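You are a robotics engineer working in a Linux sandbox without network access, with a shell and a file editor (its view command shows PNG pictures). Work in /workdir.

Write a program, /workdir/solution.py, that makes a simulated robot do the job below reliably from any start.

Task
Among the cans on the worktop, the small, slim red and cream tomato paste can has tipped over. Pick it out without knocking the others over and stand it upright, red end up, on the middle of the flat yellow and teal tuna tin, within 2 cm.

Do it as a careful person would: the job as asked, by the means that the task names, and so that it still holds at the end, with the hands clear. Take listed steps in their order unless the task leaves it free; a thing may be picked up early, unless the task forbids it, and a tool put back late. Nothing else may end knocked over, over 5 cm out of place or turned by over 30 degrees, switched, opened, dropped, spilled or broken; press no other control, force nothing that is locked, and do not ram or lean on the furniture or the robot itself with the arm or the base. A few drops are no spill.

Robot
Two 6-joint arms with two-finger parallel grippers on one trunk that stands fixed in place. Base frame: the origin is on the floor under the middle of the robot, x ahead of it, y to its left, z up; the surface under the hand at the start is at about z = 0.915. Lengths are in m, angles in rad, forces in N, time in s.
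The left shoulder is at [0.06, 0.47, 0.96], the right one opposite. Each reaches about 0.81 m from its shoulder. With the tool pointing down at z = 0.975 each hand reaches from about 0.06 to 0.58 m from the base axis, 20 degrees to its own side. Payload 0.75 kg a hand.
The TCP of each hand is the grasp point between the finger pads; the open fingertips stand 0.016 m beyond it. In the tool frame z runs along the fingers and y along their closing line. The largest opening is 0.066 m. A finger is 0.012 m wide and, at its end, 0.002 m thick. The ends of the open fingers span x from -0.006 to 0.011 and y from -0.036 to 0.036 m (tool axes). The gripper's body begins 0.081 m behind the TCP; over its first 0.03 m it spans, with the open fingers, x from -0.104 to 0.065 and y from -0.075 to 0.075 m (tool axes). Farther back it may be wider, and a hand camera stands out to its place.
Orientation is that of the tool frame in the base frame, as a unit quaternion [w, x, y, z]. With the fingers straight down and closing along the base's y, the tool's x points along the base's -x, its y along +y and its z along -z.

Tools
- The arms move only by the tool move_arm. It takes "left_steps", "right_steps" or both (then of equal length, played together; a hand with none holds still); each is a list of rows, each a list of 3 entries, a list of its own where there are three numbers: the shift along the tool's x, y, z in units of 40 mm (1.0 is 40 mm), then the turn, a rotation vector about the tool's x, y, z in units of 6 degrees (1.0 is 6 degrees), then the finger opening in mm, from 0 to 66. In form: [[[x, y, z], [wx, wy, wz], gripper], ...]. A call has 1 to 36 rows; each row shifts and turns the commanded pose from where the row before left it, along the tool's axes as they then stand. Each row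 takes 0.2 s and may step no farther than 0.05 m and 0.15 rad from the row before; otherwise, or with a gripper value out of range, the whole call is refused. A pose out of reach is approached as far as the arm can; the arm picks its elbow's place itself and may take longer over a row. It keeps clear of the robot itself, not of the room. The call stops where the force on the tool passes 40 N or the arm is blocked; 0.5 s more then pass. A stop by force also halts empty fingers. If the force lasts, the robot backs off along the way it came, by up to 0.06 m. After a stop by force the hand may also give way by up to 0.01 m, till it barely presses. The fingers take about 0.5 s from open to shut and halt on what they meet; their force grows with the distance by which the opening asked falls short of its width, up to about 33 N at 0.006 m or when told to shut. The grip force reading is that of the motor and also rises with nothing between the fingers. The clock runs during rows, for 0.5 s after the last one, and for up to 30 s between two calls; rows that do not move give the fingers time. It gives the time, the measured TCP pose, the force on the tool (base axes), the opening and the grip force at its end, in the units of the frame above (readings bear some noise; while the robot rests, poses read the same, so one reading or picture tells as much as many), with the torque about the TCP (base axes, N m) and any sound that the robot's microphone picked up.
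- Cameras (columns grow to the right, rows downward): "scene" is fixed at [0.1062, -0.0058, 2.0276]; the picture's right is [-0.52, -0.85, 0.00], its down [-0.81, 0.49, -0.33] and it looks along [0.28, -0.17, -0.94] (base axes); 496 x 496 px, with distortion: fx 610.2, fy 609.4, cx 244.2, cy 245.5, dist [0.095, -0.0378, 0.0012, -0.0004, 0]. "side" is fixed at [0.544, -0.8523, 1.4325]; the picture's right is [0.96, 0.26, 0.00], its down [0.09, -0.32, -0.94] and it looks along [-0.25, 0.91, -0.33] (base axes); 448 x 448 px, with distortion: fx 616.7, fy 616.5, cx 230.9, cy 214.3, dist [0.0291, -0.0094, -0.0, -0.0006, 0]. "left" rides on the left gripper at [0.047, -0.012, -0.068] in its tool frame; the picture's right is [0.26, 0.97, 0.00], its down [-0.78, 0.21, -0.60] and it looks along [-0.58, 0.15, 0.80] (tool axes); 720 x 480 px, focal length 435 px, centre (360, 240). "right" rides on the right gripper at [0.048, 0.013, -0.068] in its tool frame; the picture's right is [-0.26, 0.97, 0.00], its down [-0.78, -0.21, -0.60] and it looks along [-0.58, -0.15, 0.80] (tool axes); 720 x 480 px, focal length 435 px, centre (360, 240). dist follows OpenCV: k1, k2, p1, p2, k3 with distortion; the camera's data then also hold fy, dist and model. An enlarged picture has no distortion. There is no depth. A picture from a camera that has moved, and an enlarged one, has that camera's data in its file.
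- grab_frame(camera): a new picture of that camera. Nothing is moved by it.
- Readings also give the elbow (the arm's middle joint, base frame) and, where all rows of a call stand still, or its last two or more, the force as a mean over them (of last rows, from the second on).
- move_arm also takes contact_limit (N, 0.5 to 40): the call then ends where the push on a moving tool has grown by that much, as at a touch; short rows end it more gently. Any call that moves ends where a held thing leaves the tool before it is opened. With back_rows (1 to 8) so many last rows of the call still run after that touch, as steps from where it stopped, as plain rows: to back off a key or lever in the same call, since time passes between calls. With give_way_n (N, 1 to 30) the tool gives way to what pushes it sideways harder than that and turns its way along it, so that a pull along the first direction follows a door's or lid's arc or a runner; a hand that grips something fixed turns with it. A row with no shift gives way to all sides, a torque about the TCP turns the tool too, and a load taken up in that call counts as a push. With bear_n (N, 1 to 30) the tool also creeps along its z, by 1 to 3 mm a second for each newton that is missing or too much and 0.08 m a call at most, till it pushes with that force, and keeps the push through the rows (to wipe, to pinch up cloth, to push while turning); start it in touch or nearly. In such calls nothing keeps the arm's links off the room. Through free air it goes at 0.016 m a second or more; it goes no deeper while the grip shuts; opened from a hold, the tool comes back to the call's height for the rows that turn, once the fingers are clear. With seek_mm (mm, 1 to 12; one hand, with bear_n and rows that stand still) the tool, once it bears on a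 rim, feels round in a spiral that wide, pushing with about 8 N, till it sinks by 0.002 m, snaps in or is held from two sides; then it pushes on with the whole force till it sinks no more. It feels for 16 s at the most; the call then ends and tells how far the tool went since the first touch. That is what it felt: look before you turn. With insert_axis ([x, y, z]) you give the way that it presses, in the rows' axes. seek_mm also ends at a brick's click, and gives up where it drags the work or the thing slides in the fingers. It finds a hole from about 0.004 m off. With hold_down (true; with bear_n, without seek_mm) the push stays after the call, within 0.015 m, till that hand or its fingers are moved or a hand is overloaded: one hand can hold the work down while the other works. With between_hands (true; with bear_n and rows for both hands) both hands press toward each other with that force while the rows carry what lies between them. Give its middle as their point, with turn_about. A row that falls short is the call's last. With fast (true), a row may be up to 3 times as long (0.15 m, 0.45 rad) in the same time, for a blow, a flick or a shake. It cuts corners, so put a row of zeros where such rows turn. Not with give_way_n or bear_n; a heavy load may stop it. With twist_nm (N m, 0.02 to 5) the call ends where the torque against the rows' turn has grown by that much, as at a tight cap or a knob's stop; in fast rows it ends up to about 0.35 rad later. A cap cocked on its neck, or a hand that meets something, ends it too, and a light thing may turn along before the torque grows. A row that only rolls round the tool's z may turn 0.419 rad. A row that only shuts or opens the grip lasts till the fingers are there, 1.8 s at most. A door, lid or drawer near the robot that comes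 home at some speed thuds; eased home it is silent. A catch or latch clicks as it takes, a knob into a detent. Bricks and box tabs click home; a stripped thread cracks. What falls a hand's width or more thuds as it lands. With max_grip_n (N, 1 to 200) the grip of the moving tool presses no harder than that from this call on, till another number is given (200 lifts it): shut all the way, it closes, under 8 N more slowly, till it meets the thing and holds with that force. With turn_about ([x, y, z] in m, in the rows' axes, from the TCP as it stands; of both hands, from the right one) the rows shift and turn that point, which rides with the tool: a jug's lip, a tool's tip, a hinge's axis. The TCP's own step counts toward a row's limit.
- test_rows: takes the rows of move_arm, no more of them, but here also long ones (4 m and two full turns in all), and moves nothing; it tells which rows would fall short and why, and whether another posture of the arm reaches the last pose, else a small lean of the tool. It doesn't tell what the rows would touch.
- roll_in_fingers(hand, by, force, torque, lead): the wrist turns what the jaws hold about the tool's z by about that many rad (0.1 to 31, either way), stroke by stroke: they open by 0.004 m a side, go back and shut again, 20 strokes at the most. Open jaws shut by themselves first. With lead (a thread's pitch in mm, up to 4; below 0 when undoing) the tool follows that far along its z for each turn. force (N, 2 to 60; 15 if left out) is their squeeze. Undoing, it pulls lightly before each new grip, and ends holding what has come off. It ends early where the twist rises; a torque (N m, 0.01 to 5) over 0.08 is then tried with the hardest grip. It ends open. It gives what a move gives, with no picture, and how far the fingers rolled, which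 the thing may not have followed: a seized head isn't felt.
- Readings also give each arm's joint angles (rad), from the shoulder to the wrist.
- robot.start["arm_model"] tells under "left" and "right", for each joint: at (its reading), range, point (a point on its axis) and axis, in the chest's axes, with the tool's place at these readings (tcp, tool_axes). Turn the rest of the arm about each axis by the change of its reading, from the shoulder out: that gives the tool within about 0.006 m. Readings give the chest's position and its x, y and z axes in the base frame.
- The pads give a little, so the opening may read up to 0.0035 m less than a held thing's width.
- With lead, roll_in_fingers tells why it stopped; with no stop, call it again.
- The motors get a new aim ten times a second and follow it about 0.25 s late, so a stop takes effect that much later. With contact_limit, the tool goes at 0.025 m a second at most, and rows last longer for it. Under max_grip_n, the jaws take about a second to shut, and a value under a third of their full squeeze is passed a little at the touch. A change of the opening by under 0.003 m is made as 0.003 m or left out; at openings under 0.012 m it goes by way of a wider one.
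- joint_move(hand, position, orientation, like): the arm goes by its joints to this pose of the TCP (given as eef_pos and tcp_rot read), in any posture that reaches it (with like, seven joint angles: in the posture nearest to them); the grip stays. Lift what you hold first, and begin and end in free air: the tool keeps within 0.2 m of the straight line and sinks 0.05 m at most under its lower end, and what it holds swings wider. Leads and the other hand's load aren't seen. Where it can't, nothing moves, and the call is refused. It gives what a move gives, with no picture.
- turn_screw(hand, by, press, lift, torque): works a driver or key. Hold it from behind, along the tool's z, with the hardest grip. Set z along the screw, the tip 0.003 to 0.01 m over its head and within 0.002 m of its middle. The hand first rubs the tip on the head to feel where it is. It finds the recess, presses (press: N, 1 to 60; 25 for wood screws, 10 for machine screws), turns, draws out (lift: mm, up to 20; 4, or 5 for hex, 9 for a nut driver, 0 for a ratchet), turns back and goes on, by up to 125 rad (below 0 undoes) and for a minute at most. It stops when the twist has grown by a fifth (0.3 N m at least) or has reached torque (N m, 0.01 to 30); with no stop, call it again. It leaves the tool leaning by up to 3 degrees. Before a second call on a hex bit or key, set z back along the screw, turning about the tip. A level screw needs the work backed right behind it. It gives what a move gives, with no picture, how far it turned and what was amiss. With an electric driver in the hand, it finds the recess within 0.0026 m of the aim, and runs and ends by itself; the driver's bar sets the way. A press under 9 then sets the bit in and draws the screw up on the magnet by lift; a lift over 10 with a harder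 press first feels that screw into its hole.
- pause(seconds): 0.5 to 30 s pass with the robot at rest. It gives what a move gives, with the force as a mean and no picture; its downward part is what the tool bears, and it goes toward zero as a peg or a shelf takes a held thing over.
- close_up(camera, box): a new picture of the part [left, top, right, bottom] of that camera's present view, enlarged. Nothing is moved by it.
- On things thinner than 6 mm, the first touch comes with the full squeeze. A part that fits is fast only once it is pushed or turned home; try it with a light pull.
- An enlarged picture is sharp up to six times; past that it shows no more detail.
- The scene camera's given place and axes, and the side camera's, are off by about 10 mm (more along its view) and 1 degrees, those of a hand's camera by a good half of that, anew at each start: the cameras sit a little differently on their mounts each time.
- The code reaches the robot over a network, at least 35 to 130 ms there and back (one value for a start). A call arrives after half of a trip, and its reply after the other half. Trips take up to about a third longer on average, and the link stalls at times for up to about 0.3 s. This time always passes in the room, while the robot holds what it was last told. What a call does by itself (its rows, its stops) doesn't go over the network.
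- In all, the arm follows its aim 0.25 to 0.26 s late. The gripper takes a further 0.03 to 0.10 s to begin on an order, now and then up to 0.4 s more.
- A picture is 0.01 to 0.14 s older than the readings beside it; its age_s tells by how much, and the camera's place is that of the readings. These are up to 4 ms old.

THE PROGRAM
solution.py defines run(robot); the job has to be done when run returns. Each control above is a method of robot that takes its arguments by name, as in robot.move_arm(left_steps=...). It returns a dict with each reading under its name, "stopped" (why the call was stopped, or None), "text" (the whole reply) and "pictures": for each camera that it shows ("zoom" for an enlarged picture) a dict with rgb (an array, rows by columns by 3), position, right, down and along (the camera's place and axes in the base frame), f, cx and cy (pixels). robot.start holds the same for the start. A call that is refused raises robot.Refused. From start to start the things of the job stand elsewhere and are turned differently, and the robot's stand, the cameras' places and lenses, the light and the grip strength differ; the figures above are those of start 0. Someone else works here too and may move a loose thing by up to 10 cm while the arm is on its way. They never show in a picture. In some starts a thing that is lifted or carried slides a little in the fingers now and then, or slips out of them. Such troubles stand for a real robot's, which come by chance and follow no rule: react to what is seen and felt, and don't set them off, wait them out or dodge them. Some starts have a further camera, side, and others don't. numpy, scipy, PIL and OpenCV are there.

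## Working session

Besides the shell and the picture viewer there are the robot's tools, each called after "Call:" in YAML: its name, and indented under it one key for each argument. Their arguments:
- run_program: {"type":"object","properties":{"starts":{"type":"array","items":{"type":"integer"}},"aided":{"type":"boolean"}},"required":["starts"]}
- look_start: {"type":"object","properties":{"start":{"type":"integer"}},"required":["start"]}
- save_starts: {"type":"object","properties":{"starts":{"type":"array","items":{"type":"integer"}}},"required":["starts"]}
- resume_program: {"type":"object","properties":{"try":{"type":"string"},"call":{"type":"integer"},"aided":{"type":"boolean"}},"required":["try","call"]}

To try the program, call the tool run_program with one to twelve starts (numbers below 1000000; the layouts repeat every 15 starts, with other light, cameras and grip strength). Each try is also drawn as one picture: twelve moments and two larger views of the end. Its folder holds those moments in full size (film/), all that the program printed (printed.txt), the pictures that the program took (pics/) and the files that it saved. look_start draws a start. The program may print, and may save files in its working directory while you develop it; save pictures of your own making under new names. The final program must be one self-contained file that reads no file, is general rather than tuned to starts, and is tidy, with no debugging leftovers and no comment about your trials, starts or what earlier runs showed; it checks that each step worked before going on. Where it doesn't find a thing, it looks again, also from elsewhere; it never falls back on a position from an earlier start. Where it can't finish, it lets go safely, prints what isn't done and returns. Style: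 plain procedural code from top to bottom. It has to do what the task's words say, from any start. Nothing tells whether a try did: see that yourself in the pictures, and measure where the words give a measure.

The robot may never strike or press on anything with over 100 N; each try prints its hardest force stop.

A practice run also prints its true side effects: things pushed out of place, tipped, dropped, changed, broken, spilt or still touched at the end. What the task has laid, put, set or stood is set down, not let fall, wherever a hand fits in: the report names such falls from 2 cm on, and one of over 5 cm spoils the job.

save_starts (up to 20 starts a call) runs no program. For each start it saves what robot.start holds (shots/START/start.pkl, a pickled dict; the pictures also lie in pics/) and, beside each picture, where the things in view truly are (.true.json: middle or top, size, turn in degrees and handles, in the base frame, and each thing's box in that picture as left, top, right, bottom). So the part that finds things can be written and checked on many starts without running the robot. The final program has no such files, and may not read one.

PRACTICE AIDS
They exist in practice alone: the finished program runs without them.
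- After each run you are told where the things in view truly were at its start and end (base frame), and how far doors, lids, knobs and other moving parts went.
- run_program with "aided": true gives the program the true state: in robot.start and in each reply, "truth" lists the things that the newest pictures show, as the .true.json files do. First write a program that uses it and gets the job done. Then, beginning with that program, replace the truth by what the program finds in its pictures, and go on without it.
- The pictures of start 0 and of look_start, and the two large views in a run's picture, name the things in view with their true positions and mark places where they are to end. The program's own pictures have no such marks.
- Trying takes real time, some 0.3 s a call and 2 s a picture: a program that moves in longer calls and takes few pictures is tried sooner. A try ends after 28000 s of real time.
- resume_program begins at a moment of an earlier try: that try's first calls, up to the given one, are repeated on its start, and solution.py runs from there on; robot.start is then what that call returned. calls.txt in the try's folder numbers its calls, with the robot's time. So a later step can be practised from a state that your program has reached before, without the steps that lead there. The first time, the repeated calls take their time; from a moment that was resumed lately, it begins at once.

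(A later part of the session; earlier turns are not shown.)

```bash
cd /workdir && ls && wc -l src/*.py && cat src/00_head.py src/10_move.py
```

```text
build.sh
dev
pics
runs
shots
solution.py
src
src_bak1
start0
  144 src/00_head.py
   71 src/10_move.py
  213 src/20_see.py
  219 src/25_survey.py
  213 src/30_plan.py
  178 src/40_job.py
 1038 total
"""Stand the tipped-over tomato paste can, red end up, on the middle of the tuna tin.

The program repeats one cycle: survey the worktop, plan one pick-and-place that brings the can
nearer to its goal, and carry it out under the eye of the hand camera. As a rule the can is
first stood up on a free spot of the worktop and then lifted onto the tin.
"""
import itertools
from functools import partial

import cv2
import numpy as np
from scipy import ndimage
from scipy.spatial.transform import Rotation

# ---------------------------------------------------------------- things (m)

TABLE = 0.915
CAN_R, CAN_H = 0.027, 0.085
TIN_R, TIN_H = 0.043, 0.040
RED_BAND = (-0.002, 0.039)      # along the can's axis, from its middle
LABEL_LINE = -0.05              # where a label's two colours meet, as a share of half the height
LID_BEADS = (0.73, 0.50)        # rings pressed into the lids, as shares of the radius
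TALL = 0.125                    # height taken for everything else on the worktop
UP = np.array([0.0, 0.0, 1.0])
WORK_CENTRE = np.array([0.42, 0.0, TABLE])
MAP_LOW, MAP_HIGH, MAP_CELL = np.array([0.10, -0.50]), np.array([0.80, 0.50]), 0.002

# ---------------------------------------------------------------- robot

HANDS = ("left", "right")
SHOULDER = {"left": np.array([0.06, 0.47, 0.96]), "right": np.array([0.06, -0.47, 0.96])}
MIRROR = {"left": -1.0, "right": 1.0}
UPPER_ARM, UPPER_ARM_BEND = np.hypot(0.06, 0.3), np.arctan2(0.06, 0.3)
FOREARM, WRIST_TO_TCP = 0.3, 0.2
TOOL_AT_ZERO = np.array([[0.0, 0, 1], [0, 1, 0], [-1, 0, 0]])
# Joint ranges, short of a straight elbow or wrist; plans keep to narrower ones that leave room for corrections.
FULL_RANGE = np.array([[-3.05, -1.81, 0.37, -2.9, 0.24, -3.05], [3.05, 1.22, 3.1, 2.9, 2.2, 3.05]])
PLAN_RANGE = np.array([[-2.9, -1.7, 0.75, -2.6, 0.40, -2.9], [2.9, 1.15, 3.0, 2.6, 2.1, 2.9]])
# A joint trails its command by about this much (rad) in the direction in which it moves.
JOINT_LAG = np.array([0.003, 0.015, 0.007, 0.004, 0.003, 0.003])
OPEN, SHUT = 66, 0
HOVER = 0.02                    # from this height the can is lowered by feel
ATTEMPTS = 16                   # pick-and-places at most
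# Balls (x, y, z, radius in the tool frame) that cover the open gripper.
GRIPPER_BALLS = np.array(
    [[x, side * y, z, r] for side in (1, -1) for x, y, z, r in (
        (0.0, 0.034, 0.010, 0.007), (0.0, 0.037, -0.012, 0.013), (0.0, 0.040, -0.035, 0.020),
        (0.016, 0.044, -0.062, 0.018), (-0.016, 0.044, -0.062, 0.018),
        (0.016, 0.058, -0.098, 0.022), (-0.016, 0.058, -0.098, 0.022),
        (0.016, 0.020, -0.100, 0.024), (-0.016, 0.020, -0.100, 0.024),
        (0.048, 0.012, -0.080, 0.018), (-0.098, 0.008, -0.120, 0.022), (-0.072, 0.008, -0.142, 0.024))]
    + [[0.0, 0.0, -0.145, 0.040], [0.0, 0.0, -0.200, 0.040]])
FOREARM_RADIUS = 0.035
# The outline of an open finger as the hand camera sees it (tool frame): outer edge, tip, inner edge.
FINGER_EDGES = np.array([[(0.0159, 0.0500, -0.0200), (0.0083, 0.0351, 0.0161)],
                         [(0.0083, 0.0329, 0.0161), (-0.0014, 0.0329, 0.0161)],
                         [(-0.0014, 0.0329, 0.0161), (-0.0139, 0.0362, -0.0200)]])
MOUNT_PLAY = np.array([0.005] * 3 + [0.007] * 3)    # how far a hand camera may sit off its place (m, rad)


class Retry(Exception):
    """A step did not work out; the job goes on from a new survey."""


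# ---------------------------------------------------------------- geometry and kinematics

def unit(v):
    return v / np.linalg.norm(v, axis=-1, keepdims=True)


def level(angle):
    """The horizontal unit vector at this angle from the base's x."""
    return np.array([np.cos(angle), np.sin(angle), 0.0])


def turn(axis, angles):
    """Rotation matrices about coordinate axis 0, 1 or 2."""
    return Rotation.from_rotvec(np.outer(angles, np.eye(3)[axis])).as_matrix()


def standing(can):
    return abs(can["axis"][2]) > 0.8


def half_height(axis):
    """How high the can's middle is above its lowest point."""
    return CAN_H / 2 * abs(axis[2]) + CAN_R * np.hypot(*axis[:2])


def ring(centre, axis, radius, count):
    """Points of a circle, and their outward directions."""
    u = unit(np.cross(axis, np.eye(3)[np.argmin(np.abs(axis))]))
    angles = np.arange(count) * 2 * np.pi / count
    out = np.outer(np.cos(angles), u) + np.outer(np.sin(angles), np.cross(axis, u))
    return centre + radius * out, out


def forward(hand, joints):
    """TCP places, tool axes and elbow places for rows of six joint angles."""
    q, sign = np.atleast_2d(joints), MIRROR[hand]
    base = turn(2, sign * q[:, 0])
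    elbow = SHOULDER[hand] + (base @ turn(1, q[:, 1] + UPPER_ARM_BEND))[:, :, 2] * UPPER_ARM
    fore = base @ turn(1, q[:, 1] + q[:, 2] - np.pi / 2)
    axes = fore @ turn(0, sign * q[:, 3]) @ turn(1, q[:, 4]) @ turn(0, sign * q[:, 5]) @ TOOL_AT_ZERO
    return elbow + fore[:, :, 0] * FOREARM + axes[:, :, 2] * WRIST_TO_TCP, axes, elbow


def inverse(hand, places, axes):
    """Rows of joint angles for TCP poses; a pose beyond reach gives a nearly straight elbow."""
    places, axes, sign = np.atleast_2d(places), np.reshape(axes, (-1, 3, 3)), MIRROR[hand]
    wrist = places - axes[:, :, 2] * WRIST_TO_TCP - SHOULDER[hand]
    span = np.clip(np.linalg.norm(wrist, axis=1), 0.05, UPPER_ARM + FOREARM - 0.002)
    yaw = np.arctan2(wrist[:, 1], wrist[:, 0])
    lean = (np.arctan2(np.hypot(wrist[:, 0], wrist[:, 1]), wrist[:, 2])
            - np.arccos((UPPER_ARM ** 2 + span ** 2 - FOREARM ** 2) / (2 * UPPER_ARM * span)))
    bend = np.pi - np.arccos((UPPER_ARM ** 2 + FOREARM ** 2 - span ** 2) / (2 * UPPER_ARM * FOREARM))
    m = (turn(2, yaw) @ turn(1, lean + bend - np.pi / 2)).transpose(0, 2, 1) @ axes @ TOOL_AT_ZERO.T
    return np.stack([sign * yaw, lean - UPPER_ARM_BEND, bend + UPPER_ARM_BEND,
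                     sign * np.arctan2(m[:, 1, 0], -m[:, 2, 0]), np.arccos(np.clip(m[:, 0, 0], -1, 1)),
                     sign * np.arctan2(m[:, 0, 1], m[:, 0, 2])], axis=1)


def in_range(joints, limits):
    return bool(np.all(joints > limits[0]) and np.all(joints < limits[1]))


def swing(start, end, step=0.04):
    """A path on which all joints turn evenly."""
    return np.linspace(start, end, int(np.abs(end - start).max() / step) + 2)


def line(hand, start, end, step=0.01):
    """A path on which the TCP runs straight while the wrist turns the way its joints allow."""
    ends = forward(hand, [start, end])[0]
    count = int(max(np.linalg.norm(ends[1] - ends[0]) / step, np.abs(end - start).max() / (8 * step))) + 2
    axes = forward(hand, np.linspace(start, end, count))[1]
    return inverse(hand, np.linspace(ends[0], ends[1], count), axes)


def line_through(hand, postures, step=0.01):
    parts = [line(hand, a, b, step)[1:] for a, b in zip(postures, postures[1:])]
    return np.vstack([postures[0]] + parts)


# ---------------------------------------------------------------- moving

def take_readings(state, reply):
    for hand in HANDS:
        arm = state[hand]
        w, x, y, z = reply[hand + "_tcp_rot"]
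        arm["place"] = np.array(reply[hand + "_eef_pos"])
        arm["axes"] = Rotation.from_quat([x, y, z, w]).as_matrix()
        arm["joints"] = inverse(hand, arm["place"], arm["axes"])[0]
        arm["width"] = reply[hand + "_grip_width"]


def send_rows(robot, state, hand, rows):
    for first in range(0, len(rows), 36):
        reply = robot.move_arm(**{hand + "_steps": rows[first:first + 36]})
        take_readings(state, reply)
        if reply["stopped"]:
            state[hand]["sense"] = np.zeros(6)
            raise Retry(f"the {hand} arm was stopped: {reply['stopped']}")


def follow(robot, state, hand, path, step=0.015):
    """Run along a joint path that begins at the present posture, leading each joint by its lag."""
    arm = state[hand]
    aims, turned_at = [path[0] + JOINT_LAG * arm["sense"]], path[0].copy()
    for joints in path[1:]:
        moving = np.abs(joints - turned_at) > 0.002
        arm["sense"] = np.where(moving, np.sign(joints - turned_at), arm["sense"])
        turned_at = np.where(moving, joints, turned_at)
        aims.append(joints + JOINT_LAG * arm["sense"])
    places, axes, _ = forward(hand, aims)
    turns = Rotation.from_matrix(axes[:-1].transpose(0, 2, 1) @ axes[1:]).magnitude()
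    effort = np.maximum(np.linalg.norm(np.diff(places, axis=0), axis=1) / step, turns / min(0.12, 7 * step))
    done = np.concatenate([[0.0], np.cumsum(effort + 1e-6)])
    marks = np.linspace(0.0, done[-1], int(done[-1]) + 2)
    places, axes, _ = forward(hand, np.stack([np.interp(marks, done, a) for a in np.transpose(aims)], axis=1))
    shifts = np.einsum("nij,ni->nj", axes[:-1], np.diff(places, axis=0)) / 0.04
    turns = Rotation.from_matrix(axes[:-1].transpose(0, 2, 1) @ axes[1:]).as_rotvec(degrees=True) / 6
    rows = [[shift.tolist(), spin.tolist(), arm["grip"]] for shift, spin in zip(shifts, turns)]
    send_rows(robot, state, hand, rows)


def posture(hand, place, *choices):
    """Joint angles for a TCP place, with the first choice of tool axes that the arm can take there."""
    for axes in choices:
        joints = inverse(hand, place, axes)[0]
        if in_range(joints, FULL_RANGE):
            return joints
    raise Retry(f"a pose is out of the {hand} arm's reach")


def go_to(robot, state, hand, goal, within=0.002):
    """Move straight to a posture, and correct till the readings agree with it."""
    arm, place = state[hand], forward(hand, goal)[0][0]
    for _ in range(3):
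        follow(robot, state, hand, line(hand, arm["joints"], goal, 0.004), 0.012)
        if np.linalg.norm(arm["place"] - place) < within:
            return
    if np.linalg.norm(arm["place"] - place) > within + 0.005:
        raise Retry(f"the {hand} arm does not get to its aim")


def set_grip(robot, state, hand, opening):
    state[hand]["grip"] = opening
    send_rows(robot, state, hand, [[[0, 0, 0], [0, 0, 0], opening]] * 3)


def holding(arm):
    return arm["grip"] == SHUT and abs(arm["width"] - 2 * CAN_R) < 0.009
```

```bash
cd /workdir && cat src/20_see.py src/25_survey.py
```

```text
# ---------------------------------------------------------------- seeing: pictures and fits

def camera_axes(picture):
    return np.array([picture["right"], picture["down"], picture["along"]])


def to_pixels(picture, seen):
    """Pixels of points that are given in the camera's own frame."""
    return seen[..., :2] / np.maximum(seen[..., 2:], 0.005) * picture["f"] + [picture["cx"] - 0.5, picture["cy"] - 0.5]


def project(picture, points):
    return to_pixels(picture, (points - picture["position"]) @ camera_axes(picture).T)


def at_height(picture, points, height):
    """Points moved along their lines of sight to this height."""
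    sight = points - picture["position"]
    return picture["position"] + sight * (height - picture["position"][2]) / sight[..., 2:]


def sample(image, pixels):
    """An image's values at pixels; zero outside it."""
    rows = np.clip(pixels, -9, 9999).astype(np.float32).reshape(len(pixels), -1, 2)
    values = cv2.remap(image, rows, None, cv2.INTER_LINEAR, borderValue=0)
    return values.reshape(pixels.shape[:-1] + image.shape[2:])


def blurred(image, sigma):
    return cv2.GaussianBlur(image.astype(np.float32), (0, 0), sigma)


def red_map(picture):
    """1 where the picture has the red of the can's label, 0 elsewhere."""
    r, g, b = cv2.split(blurred(picture["rgb"], 0.7))
    redness = (r - np.maximum(g, b) - np.abs(g - b - 0.07 * r)) / (r + 8)
    return np.clip((redness - 0.28) / 0.22, 0, 1)


def edge_map(picture, sigma, hidden=None):
    """Per pixel: the edges' doubled direction, scaled by their clearness, and whether it is in view."""
    image = blurred(np.log(picture["rgb"] + 25.0), 0.8)
    dx, dy = (cv2.Sobel(image, cv2.CV_32F, *order, scale=1 / 8) for order in ((1, 0), (0, 1)))
    xx, yy, xy = (blurred(np.mean(a * b, axis=2), sigma) for a, b in ((dx, dx), (dy, dy), (dx, dy)))
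    strength = xx + yy
    in_view = np.ones_like(xx) if hidden is None else 1 - hidden.astype(np.float32)
    scale = in_view / (strength + blurred(strength, 2 * sigma + 1) + 0.012 ** 2)
    return np.dstack([(xx - yy) * scale, 2 * xy * scale, in_view])


def skin(picture, centres, axes, radii, heights, shares):
    """Pixels of points on cylinders. Shares from -1 to 1 go round the side in view, 1 to 3 round the back."""
    frame = camera_axes(picture).T
    centres, axes = (centres - picture["position"]) @ frame, np.broadcast_to(axes, centres.shape) @ frame
    front = np.sum(centres * axes, axis=1, keepdims=True) * axes - centres + 1e-9
    half = np.arccos(np.minimum(radii / np.linalg.norm(front, axis=1, keepdims=True), 1))
    angles = np.where(shares <= 1, shares * half, half + (shares - 1) * (np.pi - half))
    parts = np.stack(np.broadcast_arrays(radii * np.cos(angles), radii * np.sin(angles), heights), axis=-1)
    return to_pixels(picture, centres[:, None] + parts @ np.stack([unit(front), np.cross(axes, unit(front)), axes], 1))


def outline_score(picture, edges, centres, axes, radius, length, count=24):
    """How well edges back the rims, sides, label line and lid beads of a tin can at these poses."""
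    run = np.linspace(-1, 1, count)
    curves = [(1, 1, run), (1, -1, run), (1, LABEL_LINE, run), (1, run, -1), (1, run, 1)]
    on_lid = [(1, 1, run + 2)] + [(bead, 1, 2 * run + 1) for bead in LID_BEADS]
    radii, heights, shares = np.array([np.broadcast_arrays(*curve) for curve in curves + on_lid]).transpose(1, 0, 2)
    rise = np.sum((picture["position"] - centres) * axes, axis=1)[:, None, None] / (length / 2)
    lid = np.arange(len(radii))[:, None] >= len(curves)
    heights = np.where(lid, np.sign(rise), heights).reshape(len(centres), -1)
    pixels = skin(picture, centres, axes, radius * radii.ravel(), heights * length / 2, shares.ravel())
    pixels = pixels.reshape(len(centres), -1, count, 2)
    dx, dy = np.moveaxis(np.gradient(pixels, axis=2), -1, 0)
    span = np.hypot(dx, dy) + 1e-6
    a, b, in_view = np.moveaxis(sample(edges, pixels), -1, 0)
    weight = span * np.where(lid, np.abs(rise) > 1, 1)
    backed = np.sum(weight * (a * (dy ** 2 - dx ** 2) - b * 2 * dx * dy) / span ** 2, axis=(1, 2))
    return 2 * backed / np.sum(weight * (0.85 * in_view + 0.15), axis=(1, 2))


def band_score(picture, red, centres, axes):
    """How well red fills the can's red band at these poses, and ends at its border."""
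    (low, high), gap = RED_BAND, 0.002
    across, along = np.sin(np.linspace(-1.4, 1.4, 11)), np.linspace(low + gap, high - gap, 6)
    across = np.arcsin(across * 0.95) / (np.pi / 2)
    inside = [(CAN_R, height, across) for height in along]
    outside = [(CAN_R, height, across) for height in (low - 3 * gap, high + gap)]
    outside += [(CAN_R + gap, np.linspace(low, high, 11), side) for side in (-1, 1)]
    points = np.array([np.broadcast_arrays(*row) for row in inside + outside]).transpose(1, 0, 2).reshape(3, -1)
    values = sample(red, skin(picture, centres, axes, *points)).reshape(len(centres), -1, 11, 2)
    means = [np.mean(part[..., 0], axis=(1, 2)) / (0.85 * np.mean(part[..., 1], axis=(1, 2)) + 0.15)
             for part in (values[:, :len(inside)], values[:, len(inside):])]
    return means[0] - means[1]


def band_gaps(picture, sights, centres, axes):
    """How far lines of sight pass outside (above zero) or inside the border of the can's red band."""
    origin = picture["position"] - centres
    rise, slope = np.sum(origin * axes, axis=1, keepdims=True), axes @ sights.T
    front, flat = origin - rise * axes, 1.001 - slope ** 2
    nearest = -(front @ sights.T) / flat
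    miss = np.sqrt(np.maximum(np.sum(front ** 2, axis=1, keepdims=True) - nearest ** 2 * flat, 0))
    height = rise + slope * (nearest - np.sqrt(np.maximum(CAN_R ** 2 - miss ** 2, 0) / flat))
    return np.maximum(miss - CAN_R, np.maximum(RED_BAND[0] - height, height - RED_BAND[1]) * np.sqrt(flat))


def red_border(picture, guess, reach):
    """Lines of sight to the borders of the red patches that lie within reach of a guessed red band."""
    width = int(0.0012 * picture["f"] / np.linalg.norm(guess["centre"] - picture["position"]) / 2) * 2 + 1
    red = cv2.morphologyEx((red_map(picture) > 0.5).astype(np.uint8), cv2.MORPH_OPEN, np.ones((max(width, 3),) * 2))
    borders = cv2.findContours(red, cv2.RETR_EXTERNAL, cv2.CHAIN_APPROX_NONE)[0]
    pixels = np.vstack([np.zeros((0, 2))] + [border[:, 0] for border in borders if len(border) > 12 * width])
    pixels = pixels[np.all((pixels > 2) & (pixels < np.array(red.shape[::-1]) - 3), axis=1)]
    seen = (pixels + 0.5 - [picture["cx"], picture["cy"]]) / picture["f"]
    sights = unit(np.column_stack([seen, np.ones(len(seen))]) @ camera_axes(picture))
    sights = sights[band_gaps(picture, sights, guess["centre"][None], guess["axis"][None])[0] < reach]
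    return sights[::len(sights) // 300 + 1]


def border_score(picture, sights, slack, centres, axes):
    """The share of the red border that lies on the band's border, less what sticks out of the band."""
    gaps = band_gaps(picture, sights, centres, axes) / slack
    return np.sum(1 / (1 + gaps ** 2) - np.clip(gaps / 3 - 0.3, 0, 1), axis=1) / max(len(sights), 1)


def tin_scorer(picture, sigma, hidden=None):
    edges = edge_map(picture, sigma, hidden)
    return lambda centres, axes: outline_score(picture, edges, centres, axes, TIN_R, TIN_H)


def can_scorer(picture, sigma, hidden=None):
    edges = edge_map(picture, sigma, hidden)
    red = np.dstack([blurred(red_map(picture), sigma) * edges[..., 2], edges[..., 2]])
    return lambda centres, axes: (outline_score(picture, edges, centres, axes, CAN_R, CAN_H)
                                  + band_score(picture, red, centres, axes))


def near_can_scorer(picture, sigma, sights, distance):
    edges, slack = edge_map(picture, sigma), max(sigma * distance / picture["f"], 0.0005)
    return lambda centres, axes: (0.3 * outline_score(picture, edges, centres, axes, CAN_R, CAN_H)
                                  + border_score(picture, sights, slack, centres, axes))


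def climb(scores, size, rounds=8, count=300):
    """The best point for a series of ever finer scores, sought round zero by the cross-entropy method."""
    random = np.random.default_rng(0)
    best, mean, spread = np.zeros(size), np.zeros(size), np.eye(size)
    for score in scores:
        for _ in range(rounds):
            tries = np.vstack([best, random.multivariate_normal(mean, spread, count)])
            values = score(tries) - 0.004 * np.sum(tries ** 2, axis=1)
            elite = tries[np.argsort(-values)[:count // 10]]
            best, steps = elite[0], elite - mean
            mean, spread = elite.mean(axis=0), 0.3 * spread + 0.7 * steps.T @ steps / len(steps)
    return best, score(best[None])[0]


def fit_pose(picture, scorer, guess, aside, depth, tilt, **options):
    """A cylinder's best pose near a guess; the numbers say how far off that may be (m, m, rad).

    A guess that is pinched between the fingers has hardly any play along their closing line.
    """
    sight, pinch = guess["centre"] - picture["position"], guess.get("pinch", np.zeros(3))
    play = np.eye(3) - 0.92 * np.outer(pinch, pinch)
    shifts = np.vstack([ring(0, unit(sight), aside, 4)[0][:2], unit(sight) * depth]) @ play
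    tips = ring(0, guess["axis"], tilt, 4)[0][:2] @ play

    def poses(tries):
        return guess["centre"] + tries[:, :3] @ shifts, unit(guess["axis"] + tries[:, 3:] @ tips)

    coarse = max(0.3 * aside * picture["f"] / np.linalg.norm(sight), 2.0)
    scores = [scorer(picture, sigma, **options) for sigma in np.geomspace(coarse, 1.2, 4)]
    best, score = climb([lambda tries, score=score: score(*poses(tries)) for score in scores], 5)
    centres, axes = poses(best[None])
    return dict(centre=centres[0], axis=axes[0], score=score)


def fit_can_near(picture, guess, aside, tilt):
    """The can's pose in a hand camera's picture, by its whole look and then by the border of its red; or None."""
    rough = fit_pose(picture, can_scorer, guess, aside, aside, tilt)
    fine = fit_pose(picture, near_can_scorer, dict(guess, centre=rough["centre"]), 0.006, 0.015, 1.3 * tilt,
                    sights=red_border(picture, rough, 0.015),
                    distance=np.linalg.norm(rough["centre"] - picture["position"]))
    look = can_scorer(picture, 2.0)(fine["centre"][None], fine["axis"][None])[0]
    return dict(fine, score=fine["score"] + look) if fine["score"] > 0.3 and look > 0.95 else None


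def remounted(picture, mount):
    """A hand camera's picture with the camera where it really sits: shifted and turned in its own frame."""
    axes = camera_axes(picture)
    right, down, along = Rotation.from_rotvec(mount[3:]).as_matrix().T @ axes
    return dict(picture, position=picture["position"] + mount[:3] @ axes, right=right, down=down, along=along)


def find_mount(picture, arm):
    """How a hand camera sits on its mount, from where it sees the dark, open fingers."""
    lines = np.array([np.linspace(a, b, 16)[1:-1] for a, b in FINGER_EDGES])
    lines = np.vstack([lines, lines[:, ::-1] * [1, -1, 1]]) @ arm["axes"].T + arm["place"]
    seen = (lines - picture["position"]) @ camera_axes(picture).T
    light = np.clip(np.mean(picture["rgb"], axis=2) / np.percentile(picture["rgb"], 80), 0.2, 0.6) / 0.4 - 0.5

    def score(tries, image, gap):
        mounts = (tries * MOUNT_PLAY)[:, None, None]
        shifted = seen - mounts[..., :3]
        pixels = to_pixels(picture, shifted - np.cross(mounts[..., 3:], shifted))
        outward = gap * unit(pixels[:, :, -1:] - pixels[:, :, :1])[..., ::-1] * [-1, 1]
        outer, inner = sample(image, pixels + outward), sample(image, pixels - outward)
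        return np.mean((outer[..., 0] - inner[..., 0]) * outer[..., 1] * inner[..., 1], axis=(1, 2))

    images = {sigma: np.dstack([blurred(light, sigma), np.ones(light.shape, np.float32)]) for sigma in (24, 10, 4, 1.5)}
    return climb([partial(score, image=image, gap=sigma) for sigma, image in images.items()], 6)[0] * MOUNT_PLAY


# ---------------------------------------------------------------- seeing: the worktop

def map_points(height):
    x, y = np.meshgrid(*(np.arange(low, high, MAP_CELL) for low, high in zip(MAP_LOW, MAP_HIGH)), indexing="ij")
    return np.stack([x, y, np.full_like(x, height)], axis=-1)


def disc(radius):
    return cv2.getStructuringElement(cv2.MORPH_ELLIPSE, (2 * int(round(radius)) + 1,) * 2)


def zoom(robot, camera, whole, centre, reach):
    """A close-up of what lies within reach of a point; 'whole' is a full picture from the same place."""
    size = np.array(whole["rgb"].shape[1::-1])
    half = np.clip(whole["f"] * reach / ((centre - whole["position"]) @ whole["along"]), 20, size.min() / 2)
    middle = np.clip(project(whole, centre), half, size - half)
    box = [int(value) for value in (*(middle - half), *(middle + half))]
    return robot.close_up(camera=camera, box=box)["pictures"]["zoom"]


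def from_above(robot, centre=WORK_CENTRE, reach=0.42):
    return zoom(robot, "scene", robot.start["pictures"]["scene"], centre, reach)


def worktop_tone(picture):
    """The colour of the bare, lit worktop."""
    middle = ring(WORK_CENTRE, UP, np.random.default_rng(0).uniform(0, 0.2, (900, 1)), 900)[0]
    colours = sample(blurred(picture["rgb"], 0.9), project(picture, middle))
    return np.median(colours[np.argsort(colours[:, 0])[400:800]], axis=0)


def worktop_masks(picture, tone):
    """The pixels of the worktop as a whole, and of all that is not bare worktop; shade and glare count as bare."""
    per_cm = 0.01 * picture["f"] / np.linalg.norm(WORK_CENTRE - picture["position"])
    rgb = cv2.GaussianBlur(picture["rgb"], (0, 0), 0.9)
    around = np.maximum(cv2.medianBlur(rgb, 2 * int(6 * per_cm) + 1), tone)
    glare = np.all(rgb >= around, axis=2)
    image = np.log((np.where(glare[..., None], around, rgb) + 10.0) / (tone + 10.0))
    light = image.mean(axis=2)
    tint = np.linalg.norm(image - light[..., None], axis=2)
    rough = np.abs(blurred(image, 0.6) - blurred(image, 2.0)).max(axis=2)
    plain = (tint < 0.08 - 0.08 * np.minimum(light, 0)) & (light > -1.15) & (rough < 0.03)
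    labels, count = ndimage.label(cv2.morphologyEx(plain.astype(np.uint8), cv2.MORPH_OPEN, disc(0.5 * per_cm)))
    lit_area = np.bincount(labels[light > -0.3], minlength=count + 1)[1:] / per_cm ** 2
    top = cv2.convexHull(cv2.findNonZero((labels == 1 + np.argmax(lit_area)).astype(np.uint8)))
    things = cv2.morphologyEx(np.isin(labels, 1 + np.flatnonzero(lit_area > 30), invert=True).astype(np.uint8),
                              cv2.MORPH_OPEN, disc(0.6 * per_cm))
    things |= cv2.dilate(things, disc(1.2 * per_cm)) & (rgb[..., 2] > around[..., 2] + 30)
    things = cv2.morphologyEx(things, cv2.MORPH_CLOSE, disc(0.6 * per_cm))
    return cv2.fillConvexPoly(np.zeros_like(things), top, 1), things


def distance_to(cells):
    """Distance from the marked cells of a map; below zero inside them."""
    return (ndimage.distance_transform_edt(~cells) - ndimage.distance_transform_edt(cells)) * MAP_CELL


def covered(mask, picture, height):
    """The map's cells that, raised to this height, fall on a picture's mask."""
    return sample(mask.astype(np.float32), project(picture, map_points(height))) > 0.5


def worktop_maps(picture, top, things, can, tin):
    """Maps of the distance to the worktop's edge, to anything on it and to anything tall but can and tin."""
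    cells, worktop = map_points(TABLE)[..., :2], covered(top, picture, TABLE)
    offset = cells - can["centre"][:2]
    from_can = np.linalg.norm(offset, axis=-1) - CAN_R
    if not standing(can):
        along = unit(can["axis"][:2])
        from_can = np.maximum(np.abs(offset @ along) - CAN_H / 2, np.abs(offset @ (along[::-1] * [1, -1])) - CAN_R)
    others = (np.maximum.accumulate(worktop, axis=0) & (from_can > 0.008)
              & (np.linalg.norm(cells - tin[:2], axis=-1) > TIN_R + 0.008))
    layers = np.array([covered(things, picture, TABLE + height) for height in np.linspace(0.005, 0.09, 9)])
    maps = dict(to_edge=distance_to(~worktop))
    for name, marked, least in (("to_things", layers[0], 0.008), ("to_tall", layers.mean(axis=0) > 0.8, 0.017)):
        solid = cv2.morphologyEx((marked & others).astype(np.uint8), cv2.MORPH_OPEN, disc(least / MAP_CELL))
        maps[name] = distance_to(solid > 0)
    return maps


def likely_poses(score, spots, axes, count):
    """The best poses on a grid of spots and axes, no two alike."""
    poses = []
    if len(spots):
        parts = np.array_split(spots, len(spots) // 2000 + 1)
        scores = np.array([np.concatenate([score(part, axis[None]) for part in parts]) for axis in axes])
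        best, which = scores.max(axis=0), scores.argmax(axis=0)
        while len(poses) < count and best.max() > 0:
            at = np.argmax(best)
            poses.append(dict(centre=spots[at], axis=axes[which[at]], score=best[at]))
            best[np.linalg.norm(spots - spots[at], axis=1) < 0.03] = 0
    return poses


def likely_cans(picture, worktop):
    score = can_scorer(picture, 1.2)
    near_red = distance_to(covered(red_map(picture), picture, TABLE + CAN_R)) < 0.02
    upright = map_points(TABLE + CAN_H / 2)[::2, ::2][worktop[::2, ::2]]
    lying = map_points(TABLE + CAN_R)[::2, ::2][(worktop & near_red)[::2, ::2]]
    poses = (likely_poses(score, upright, [UP], 7)
             + likely_poses(score, lying, [level(angle) for angle in np.radians(np.arange(0, 360, 15))], 2))
    return sorted(poses, key=lambda pose: -pose["score"])


def likely_tins(picture, worktop, can):
    spots = map_points(TABLE + TIN_H / 2)[::2, ::2][worktop[::2, ::2]]
    return likely_poses(tin_scorer(picture, 1.2, hidden_by(picture, can, 0.002)), spots, [UP], 6)


def hidden_by(picture, can, margin):
    """The pixels that the can covers, and those within a margin of it."""
    rims = [ring(can["centre"] + end * (CAN_H / 2 + margin) * can["axis"], can["axis"], CAN_R + margin, 24)[0]
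            for end in (-1, 1)]
    corners = cv2.convexHull(project(picture, np.vstack(rims)).astype(np.int32))
    return cv2.fillConvexPoly(np.zeros(picture["rgb"].shape[:2], np.uint8), corners, 1)


def fit_can(picture, guess):
    """The can's pose in a close-up; one that stands is red end up unless it clearly looks otherwise."""
    can = fit_pose(picture, can_scorer, guess, 0.005, 0.025, 0.05)
    flipped = fit_pose(picture, can_scorer, dict(can, axis=-guess["axis"]), 0.003, 0.015, 0.05)
    return flipped if flipped["score"] > can["score"] + 0.1 else can


def fit_tin(picture, guess, can):
    """The tin's pose in a close-up. A wide lid adds to the score, and so does teal low on the side."""
    tin = fit_pose(picture, tin_scorer, guess, 0.004, 0.02, 0.015, hidden=hidden_by(picture, can, 0.002))
    image, centre, axis = blurred(picture["rgb"], 0.7), tin["centre"], tin["axis"]
    heights, shares = np.repeat(np.linspace(-0.4, -0.12, 4) * TIN_H, 15), np.tile(np.linspace(-0.7, 0.7, 15), 4)
    side = sample(image, skin(picture, centre[None], axis[None], TIN_R, heights, shares))[0]
    lid = sample(image, project(picture, ring(centre + axis * TIN_H / 2, axis, 0.85 * TIN_R, 40)[0]))
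    r, g, b = np.transpose(side / (np.median(lid, axis=0) + 1))
    teal, nearer = np.mean((b > 1.2 * r) & (b > 1.04 * g)), centre[2] - guess["centre"][2]
    return dict(tin, score=tin["score"] + min(teal, 0.2) + 2 * min(nearer, 0.03))


def confirm(robot, camera, whole, guesses, expected, fit, least, sure):
    """The guess that stands up best to a close look, if any does; one at the expected place is trusted sooner."""
    best, elsewhere = dict(score=least), lambda guess: np.linalg.norm((guess["centre"] - expected)[:2]) > 0.04
    for guess in sorted(guesses, key=elsewhere):
        pose = fit(zoom(robot, camera, whole, guess["centre"], 0.09), guess)
        sunk = guess["centre"][2] - pose["centre"][2]    # a smaller look-alike fits only below the worktop
        best = max(best, dict(pose, score=pose["score"] - 6 * max(sunk - 0.02, 0)), key=lambda pose: pose["score"])
        if best["score"] > sure + 0.25 * elsewhere(guess):
            break
    return best if "centre" in best else None


def find_can_and_tin(robot, state, camera, whole, picture, worktop):
    """The can's pose and the middle of the tin's lid as one camera shows them, or None."""
    can = confirm(robot, camera, whole, likely_cans(picture, worktop), state["can_expected"], fit_can, 0.9, 1.15)
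    tin = can and confirm(robot, camera, whole, likely_tins(picture, worktop, can), state["tin_expected"],
                          partial(fit_tin, can=can), 0.6, 0.8)
    if not tin:
        return None
    lid = at_height(picture, tin["centre"] + tin["axis"] * TIN_H / 2, TABLE + TIN_H)
    axis = UP * np.sign(can["axis"][2]) if standing(can) else unit(can["axis"] * [1, 1, abs(can["axis"][2]) > 0.25])
    rise = half_height(axis)
    on_tin = np.linalg.norm(at_height(picture, can["centre"], lid[2] + rise)[:2] - lid[:2]) < TIN_R
    centre = at_height(picture, can["centre"], (lid[2] if on_tin else TABLE) + rise)
    return dict(centre=centre, axis=axis, on_tin=on_tin), lid


def look_from_hand(robot, state, hand, worktop):
    """Search with a hand camera, from high above the things."""
    place = state[hand]["place"] * [1, 0.6, 1] + 0.06 * UP
    sight = unit(WORK_CENTRE - place)
    side = unit(np.cross(UP, sight))
    axes = np.column_stack([np.cross(side, sight), side, sight]) @ turn(1, [0.5])[0]
    follow(robot, state, hand, swing(state[hand]["joints"], posture(hand, place, axes)), 0.03)
    picture = robot.grab_frame(camera=hand)["pictures"][hand]
    found = find_can_and_tin(robot, state, hand, picture, picture, worktop)
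    follow(robot, state, hand, swing(state[hand]["joints"], state[hand]["home"]), 0.03)
    return found


def survey(robot, state):
    """Where can, tin and everything else are now. What one camera doesn't find, the others look for."""
    for camera in [name for name in ("scene", "scene", "side", *HANDS) if name in robot.start["pictures"]]:
        overview = from_above(robot)
        tone = worktop_tone(overview)
        top, things = worktop_masks(overview, tone)
        worktop = distance_to(covered(top, overview, TABLE)) < 0.02
        if camera in HANDS:
            found = look_from_hand(robot, state, camera, worktop)
        else:
            whole = robot.start["pictures"][camera]
            picture = overview if camera == "scene" else zoom(robot, camera, whole, WORK_CENTRE, 0.35)
            found = find_can_and_tin(robot, state, camera, whole, picture, worktop)
        if found:
            can, tin = found
            state.update(can_expected=can["centre"], tin_expected=tin)
            return dict(worktop_maps(overview, top, things, can, tin), can=can, tin=tin, tone=tone, failed=state["failed"])
    raise Retry("the can and the tin are not both to be seen")


def check_nothing_moved(robot, world):
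    """Bare worktop where the tin or a tall thing stood means that someone has moved it."""
    overview, cells = from_above(robot), map_points(TABLE)[..., :2]
    taken = (world["to_tall"] < -0.008) | (np.linalg.norm(cells - world["tin"][:2], axis=-1) < TIN_R - 0.008)
    taken &= np.linalg.norm(cells - WORK_CENTRE[:2], axis=-1) < 0.33
    vacated = taken & ~covered(worktop_masks(overview, world["tone"])[1], overview, TABLE + TIN_H)
    if vacated.any() and distance_to(vacated).min() < -0.009:
        raise Retry("something on the worktop has been moved")


def check_tin_below(robot, world, can):
    """The hand hides much of the tin, so look for one that shows beside the place where it was."""
    picture, centre = from_above(robot, world["tin"], 0.17), world["tin"] - UP * TIN_H / 2
    light = blurred(picture["rgb"].mean(axis=2), 1.5)
    arm = cv2.dilate((light < 0.45 * np.percentile(light, 85)).astype(np.uint8), disc(5))
    score = tin_scorer(picture, 1.5, arm | hidden_by(picture, can, 0.01))
    spots = map_points(centre[2])
    away = np.linalg.norm(spots - centre, axis=-1)
    beside = likely_poses(score, spots[(away > 0.012) & (away < 0.11) & (world["to_tall"] > 0.03)], [UP], 1)
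    if beside and beside[0]["score"] > max(0.45, score(centre[None], UP[None])[0]):
        raise Retry("the tin has been moved")
```

```bash
cd /workdir && cat src/30_plan.py
```

```text
# ---------------------------------------------------------------- planning

def lookup(grid, points):
    """Values of a worktop map below these points."""
    cells = np.round((points[..., :2] - MAP_LOW) / MAP_CELL).astype(int)
    return grid[np.clip(cells[..., 0], 0, grid.shape[0] - 1), np.clip(cells[..., 1], 0, grid.shape[1] - 1)]


def gaps(world, points):
    """Distances of points from the worktop, from the tin and from the tall things."""
    height = points[..., 2] - TABLE
    beside_tin = np.linalg.norm(points[..., :2] - world["tin"][:2], axis=-1) - TIN_R
    found = [height]
    for beside, above in ((beside_tin, height - TIN_H), (lookup(world["to_tall"], points), height - TALL)):
        outside = np.hypot(np.maximum(beside, 0), np.maximum(above, 0))
        found.append(outside + np.minimum(np.maximum(beside, above), 0))
    return np.stack(found, axis=-1)


def arm_balls(hand, path):
    """Centres (per posture) and radii of the balls that cover gripper and forearm."""
    places, axes, elbows = forward(hand, path)
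    gripper = places[:, None] + GRIPPER_BALLS[:, :3] @ axes.transpose(0, 2, 1)
    share = np.linspace(0, 1, 7)[:-1, None]
    forearm = elbows[:, None] * (1 - share) + gripper[:, -1:] * share
    return np.concatenate([gripper, forearm], axis=1), np.append(GRIPPER_BALLS[:, 3], [FOREARM_RADIUS] * 6)


def arm_clear(world, hand, path, margin):
    """Whether the arm can run along a path and keep this far from everything."""
    path = np.atleast_2d(path)
    if not in_range(path, PLAN_RANGE) or np.any(np.abs(np.diff(path, axis=0)) > 0.3):
        return False
    centres, radii = arm_balls(hand, path)
    room = gaps(world, centres) - radii[:, None]
    room[:, np.abs(radii) < 0.015, :2] += 0.6 * margin    # fingertips have to come near what the can rests on
    return bool(np.all(room > [0.6 * margin, 0.7 * margin, margin]))


def load_clear(world, hand, path, held, margin):
    """Whether the held can keeps its distance; it may be near things only where it rests."""
    places, axes, _ = forward(hand, path)
    rims = np.vstack([ring(held["centre"] + along * CAN_H * held["axis"], held["axis"], CAN_R, 12)[0]
                      for along in (-0.5, 0.0, 0.5)])
    room = gaps(world, places[:, None] + rims @ axes.transpose(0, 2, 1)).min(axis=1)
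    needed = np.full_like(room, margin)
    for end in (0, -1):
        travel = np.linalg.norm(places - places[end], axis=1)[:, None]
        needed = np.minimum(needed, room[end] - 0.004 + 0.25 * travel)
    return bool(np.all(room >= needed))


def grasp_pose(can, grasp):
    """The TCP pose for a grasp: the fingers come along 'toward', leaning toward one end of the can."""
    end = grasp["end"] * can["axis"]
    toward = unit(grasp["toward"] - (grasp["toward"] @ end) * end)
    cos, sin = np.cos(grasp["lean"]), np.sin(grasp["lean"])
    x, z = -cos * end - sin * toward, cos * toward - sin * end
    return can["centre"] + 0.008 * end + 0.003 * toward, np.column_stack([x, np.cross(z, x), z])


def headings(hand, centre):
    """Level directions from which a hand may come to a place, the handiest first."""
    outward = np.arctan2(*(centre - SHOULDER[hand])[1::-1])
    return [level(outward + MIRROR[hand] * np.radians(a)) for a in (-35, -50, -20, 35, 0, 20, 50, -70, 70)]


def grasps(can, to_stand):
    """Ways to take the can, the handiest first."""
    hands = sorted(HANDS, key=lambda hand: np.linalg.norm(can["centre"] - SHOULDER[hand]))
    if standing(can):
        end = np.sign(can["axis"][2])
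        ways = [(hand, toward, end, lean) for lean in ((45, 55, 35) if to_stand else (30, 20))
                for hand in hands for toward in headings(hand, can["centre"])]
    else:
        leans = [(1, lean) for lean in (32, 38, 26, 21)]
        if not to_stand:
            leans = [(end, lean) for lean in (0, 15, 30, -15, -30) for end in (1, -1)]
        ways = [(hand, Rotation.from_rotvec(can["axis"] * roll, degrees=True).apply(-UP), end, lean)
                for roll in (0, 10, -10) for end, lean in leans for hand in hands]
    return [dict(hand=hand, toward=toward, end=end, lean=np.radians(lean)) for hand, toward, end, lean in ways]


def times_failed(world, grasp):
    return sum(other["hand"] == grasp["hand"] and other["toward"] @ grasp["toward"] > 0.95 for other in world["failed"])


def way_in(world, can, grasp, margin):
    """How a hand gets to a grasp or away from it: the step back and the posture for a first look."""
    hand = grasp["hand"]
    place, axes = grasp_pose(can, grasp)
    at_can = inverse(hand, place, axes)[0]
    if not arm_clear(world, hand, at_can, margin):
        return None
    for slant in (20, 10, 0):
        back = 0.06 * (np.sin(np.radians(slant)) * axes[:, 0] - np.cos(np.radians(slant)) * axes[:, 2])
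        near = inverse(hand, place + back, axes)[0]
        if not arm_clear(world, hand, line(hand, near, at_can), margin):
            continue
        for pitch, distance in itertools.product((15, 25, 5, -15, -30), (0.15, 0.19)):
            tipped = axes @ turn(1, [-np.radians(pitch)])[0]
            if standing(can):
                tipped = axes @ turn(1, [np.radians(pitch)])[0]
            far = inverse(hand, place + tipped @ np.array([0.30, 0, -0.95]) * distance, tipped)[0]
            if (arm_clear(world, hand, far, margin + 0.02)
                    and arm_clear(world, hand, line(hand, far, near), margin)):
                return dict(at_can=at_can, back=back, near=near, far=far)
    return None


def way_across(world, hand, start, end, held, margin, rises):
    """The lowest way found on which the can is carried between two postures, as a list of postures."""
    places, axes, _ = forward(hand, [start, end])
    inward = unit((SHOULDER[hand] - places[0]) * [1, 1, 0])
    backward = -axes[0][:, 2] * [1, 1, 0]
    onward = (places[1] - places[0]) * [1, 1, 0]
    asides = [0.04 * backward, 0.03 * inward, 0 * UP, 0.1 * backward, 0.06 * inward, 0.3 * onward]
    for rise in rises:
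        height = places[:, 2].max() + rise
        for aside in asides:
            tops = np.array([places[0] + aside, places[1]])
            tops[:, 2] = height
            postures = [start, *inverse(hand, tops, axes), end]
            if in_range(np.array(postures), PLAN_RANGE):
                path = line_through(hand, postures)
                if arm_clear(world, hand, path, margin) and load_clear(world, hand, path, held, margin):
                    return postures
    return None


def plan_move(world, can, goal, margin, rises, known):
    """A whole pick-and-place from one pose of the can to another, or None."""
    key = (*can["centre"], standing(goal), margin)
    if key not in known:
        fresh = [grasp for grasp in grasps(can, standing(goal)) if times_failed(world, grasp) < 2]
        found = ((grasp, way_in(world, can, grasp, margin)) for grasp in fresh)
        known[key] = [(grasp, way) for grasp, way in found if way]
    for grasp, entry in known[key]:
        hand = grasp["hand"]
        place, axes = grasp_pose(can, grasp)
        held = dict(centre=(can["centre"] - place) @ axes, axis=can["axis"] @ axes)
        towards = headings(hand, goal["centre"]) if standing(goal) else [-UP]
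        if standing(can) and standing(goal):
            towards = sorted([grasp["toward"]] + towards, key=lambda toward: -toward @ grasp["toward"])[:3]
        for toward in towards:
            release = dict(grasp, toward=toward)
            leave = way_in(world, goal, release, margin)
            across = leave and way_across(world, hand, entry["at_can"], leave["at_can"], held, margin, rises)
            if across:
                return dict(hand=hand, can=can, goal=goal, grasp=grasp, release=release,
                            entry=entry, across=across, leave=leave, held=held)
    return None


def free_spots(world, room):
    """Places on the bare worktop, well away from its edge, the nearest to can and tin first."""
    spots = np.array([[x, y, TABLE] for x in np.arange(0.25, 0.55, 0.025) for y in np.arange(-0.35, 0.35, 0.025)])
    to_tin = np.linalg.norm(spots[:, :2] - world["tin"][:2], axis=1)
    to_can = np.linalg.norm(spots[:, :2] - world["can"]["centre"][:2], axis=1)
    to_edge, to_things = lookup(world["to_edge"], spots), lookup(world["to_things"], spots)
    cost = to_can + 1.3 * to_tin - 1.5 * np.minimum(to_edge, 0.12) - np.minimum(to_things, 0.11)
    good = (to_edge > room + 0.035) & (to_things > room + 0.025) & (to_tin > TIN_R + room + 0.045)
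    return spots[good][np.argsort(cost[good])][:40]


def choose_move(world):
    """The pick-and-place that brings the job forward most: carried low, with the widest berth to be had."""
    can, known = world["can"], {}
    on_tin = dict(centre=world["tin"] + UP * CAN_H / 2, axis=UP, on_tin=True)
    low, high = (0.028, 0.045, 0.065), (0.028, 0.045, 0.065, 0.10, 0.16)
    cares = ((0.025, low), (0.018, low), (0.012, low), (0.018, high), (0.012, high), (0.007, high))
    for margin, rises in cares if can["axis"][2] > 0.8 else ():
        move = plan_move(world, can, on_tin, margin, rises, known)
        if move:
            return move
    for margin, rises in cares if can["axis"][2] > -0.8 else ():
        for spot in free_spots(world, CAN_R + margin):
            stood = dict(centre=spot + UP * CAN_H / 2, axis=UP, on_tin=False)
            move = plan_move(world, can, stood, margin, rises, known)
            if move and plan_move(world, stood, on_tin, margin, rises, known):
                return move
    for margin, rises in cares:
        for spot, angle in itertools.product(free_spots(world, CAN_H / 2 + margin), (180, 135, 225)):
            laid = dict(centre=spot + UP * CAN_R, axis=level(np.radians(angle)), on_tin=False)
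            move = plan_move(world, can, laid, margin, rises, known)
            if move:
                return move
    world["failed"].clear()
    raise Retry("there is no safe way to move the can")


def way_through_air(world, hand, start, end, can_places):
    """A path for the empty hand over all things, the can included: the lowest with room, else the roomiest."""
    cells = map_points(TABLE)[..., :2]
    to_cans = [np.linalg.norm(cells - place[:2], axis=-1) - CAN_H / 2 for place in can_places]
    world = dict(world, to_tall=np.min([world["to_tall"], *to_cans], axis=0))
    places, axes, _ = forward(hand, [start, end])
    inward, ways = unit((SHOULDER[hand] - places) * [1, 1, 0]), []
    for height, aside in itertools.product((1.08, 1.13, 1.19), (0.0, 0.04, -0.04)):
        rises = np.maximum(height - places[:, 2:], 0)
        tops = inverse(hand, places + rises * UP + aside * inward * (rises > 0), axes)
        path = np.vstack([line(hand, start, tops[0]), swing(*tops), line(hand, tops[1], end)])
        centres, radii = arm_balls(hand, path)
        room = (gaps(world, centres) - radii[:, None]).min(axis=2)
        lack = np.max(np.minimum(np.minimum(room[0], room[-1]) - 0.003, 0.045) - room)
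        if not in_range(path, FULL_RANGE) or np.abs(np.diff(path, axis=0)).max() > 0.3:
            lack += 0.03
        if lack <= 0:
            return path
        ways.append((lack, path))
    return min(ways, key=lambda way: way[0])[1]
```

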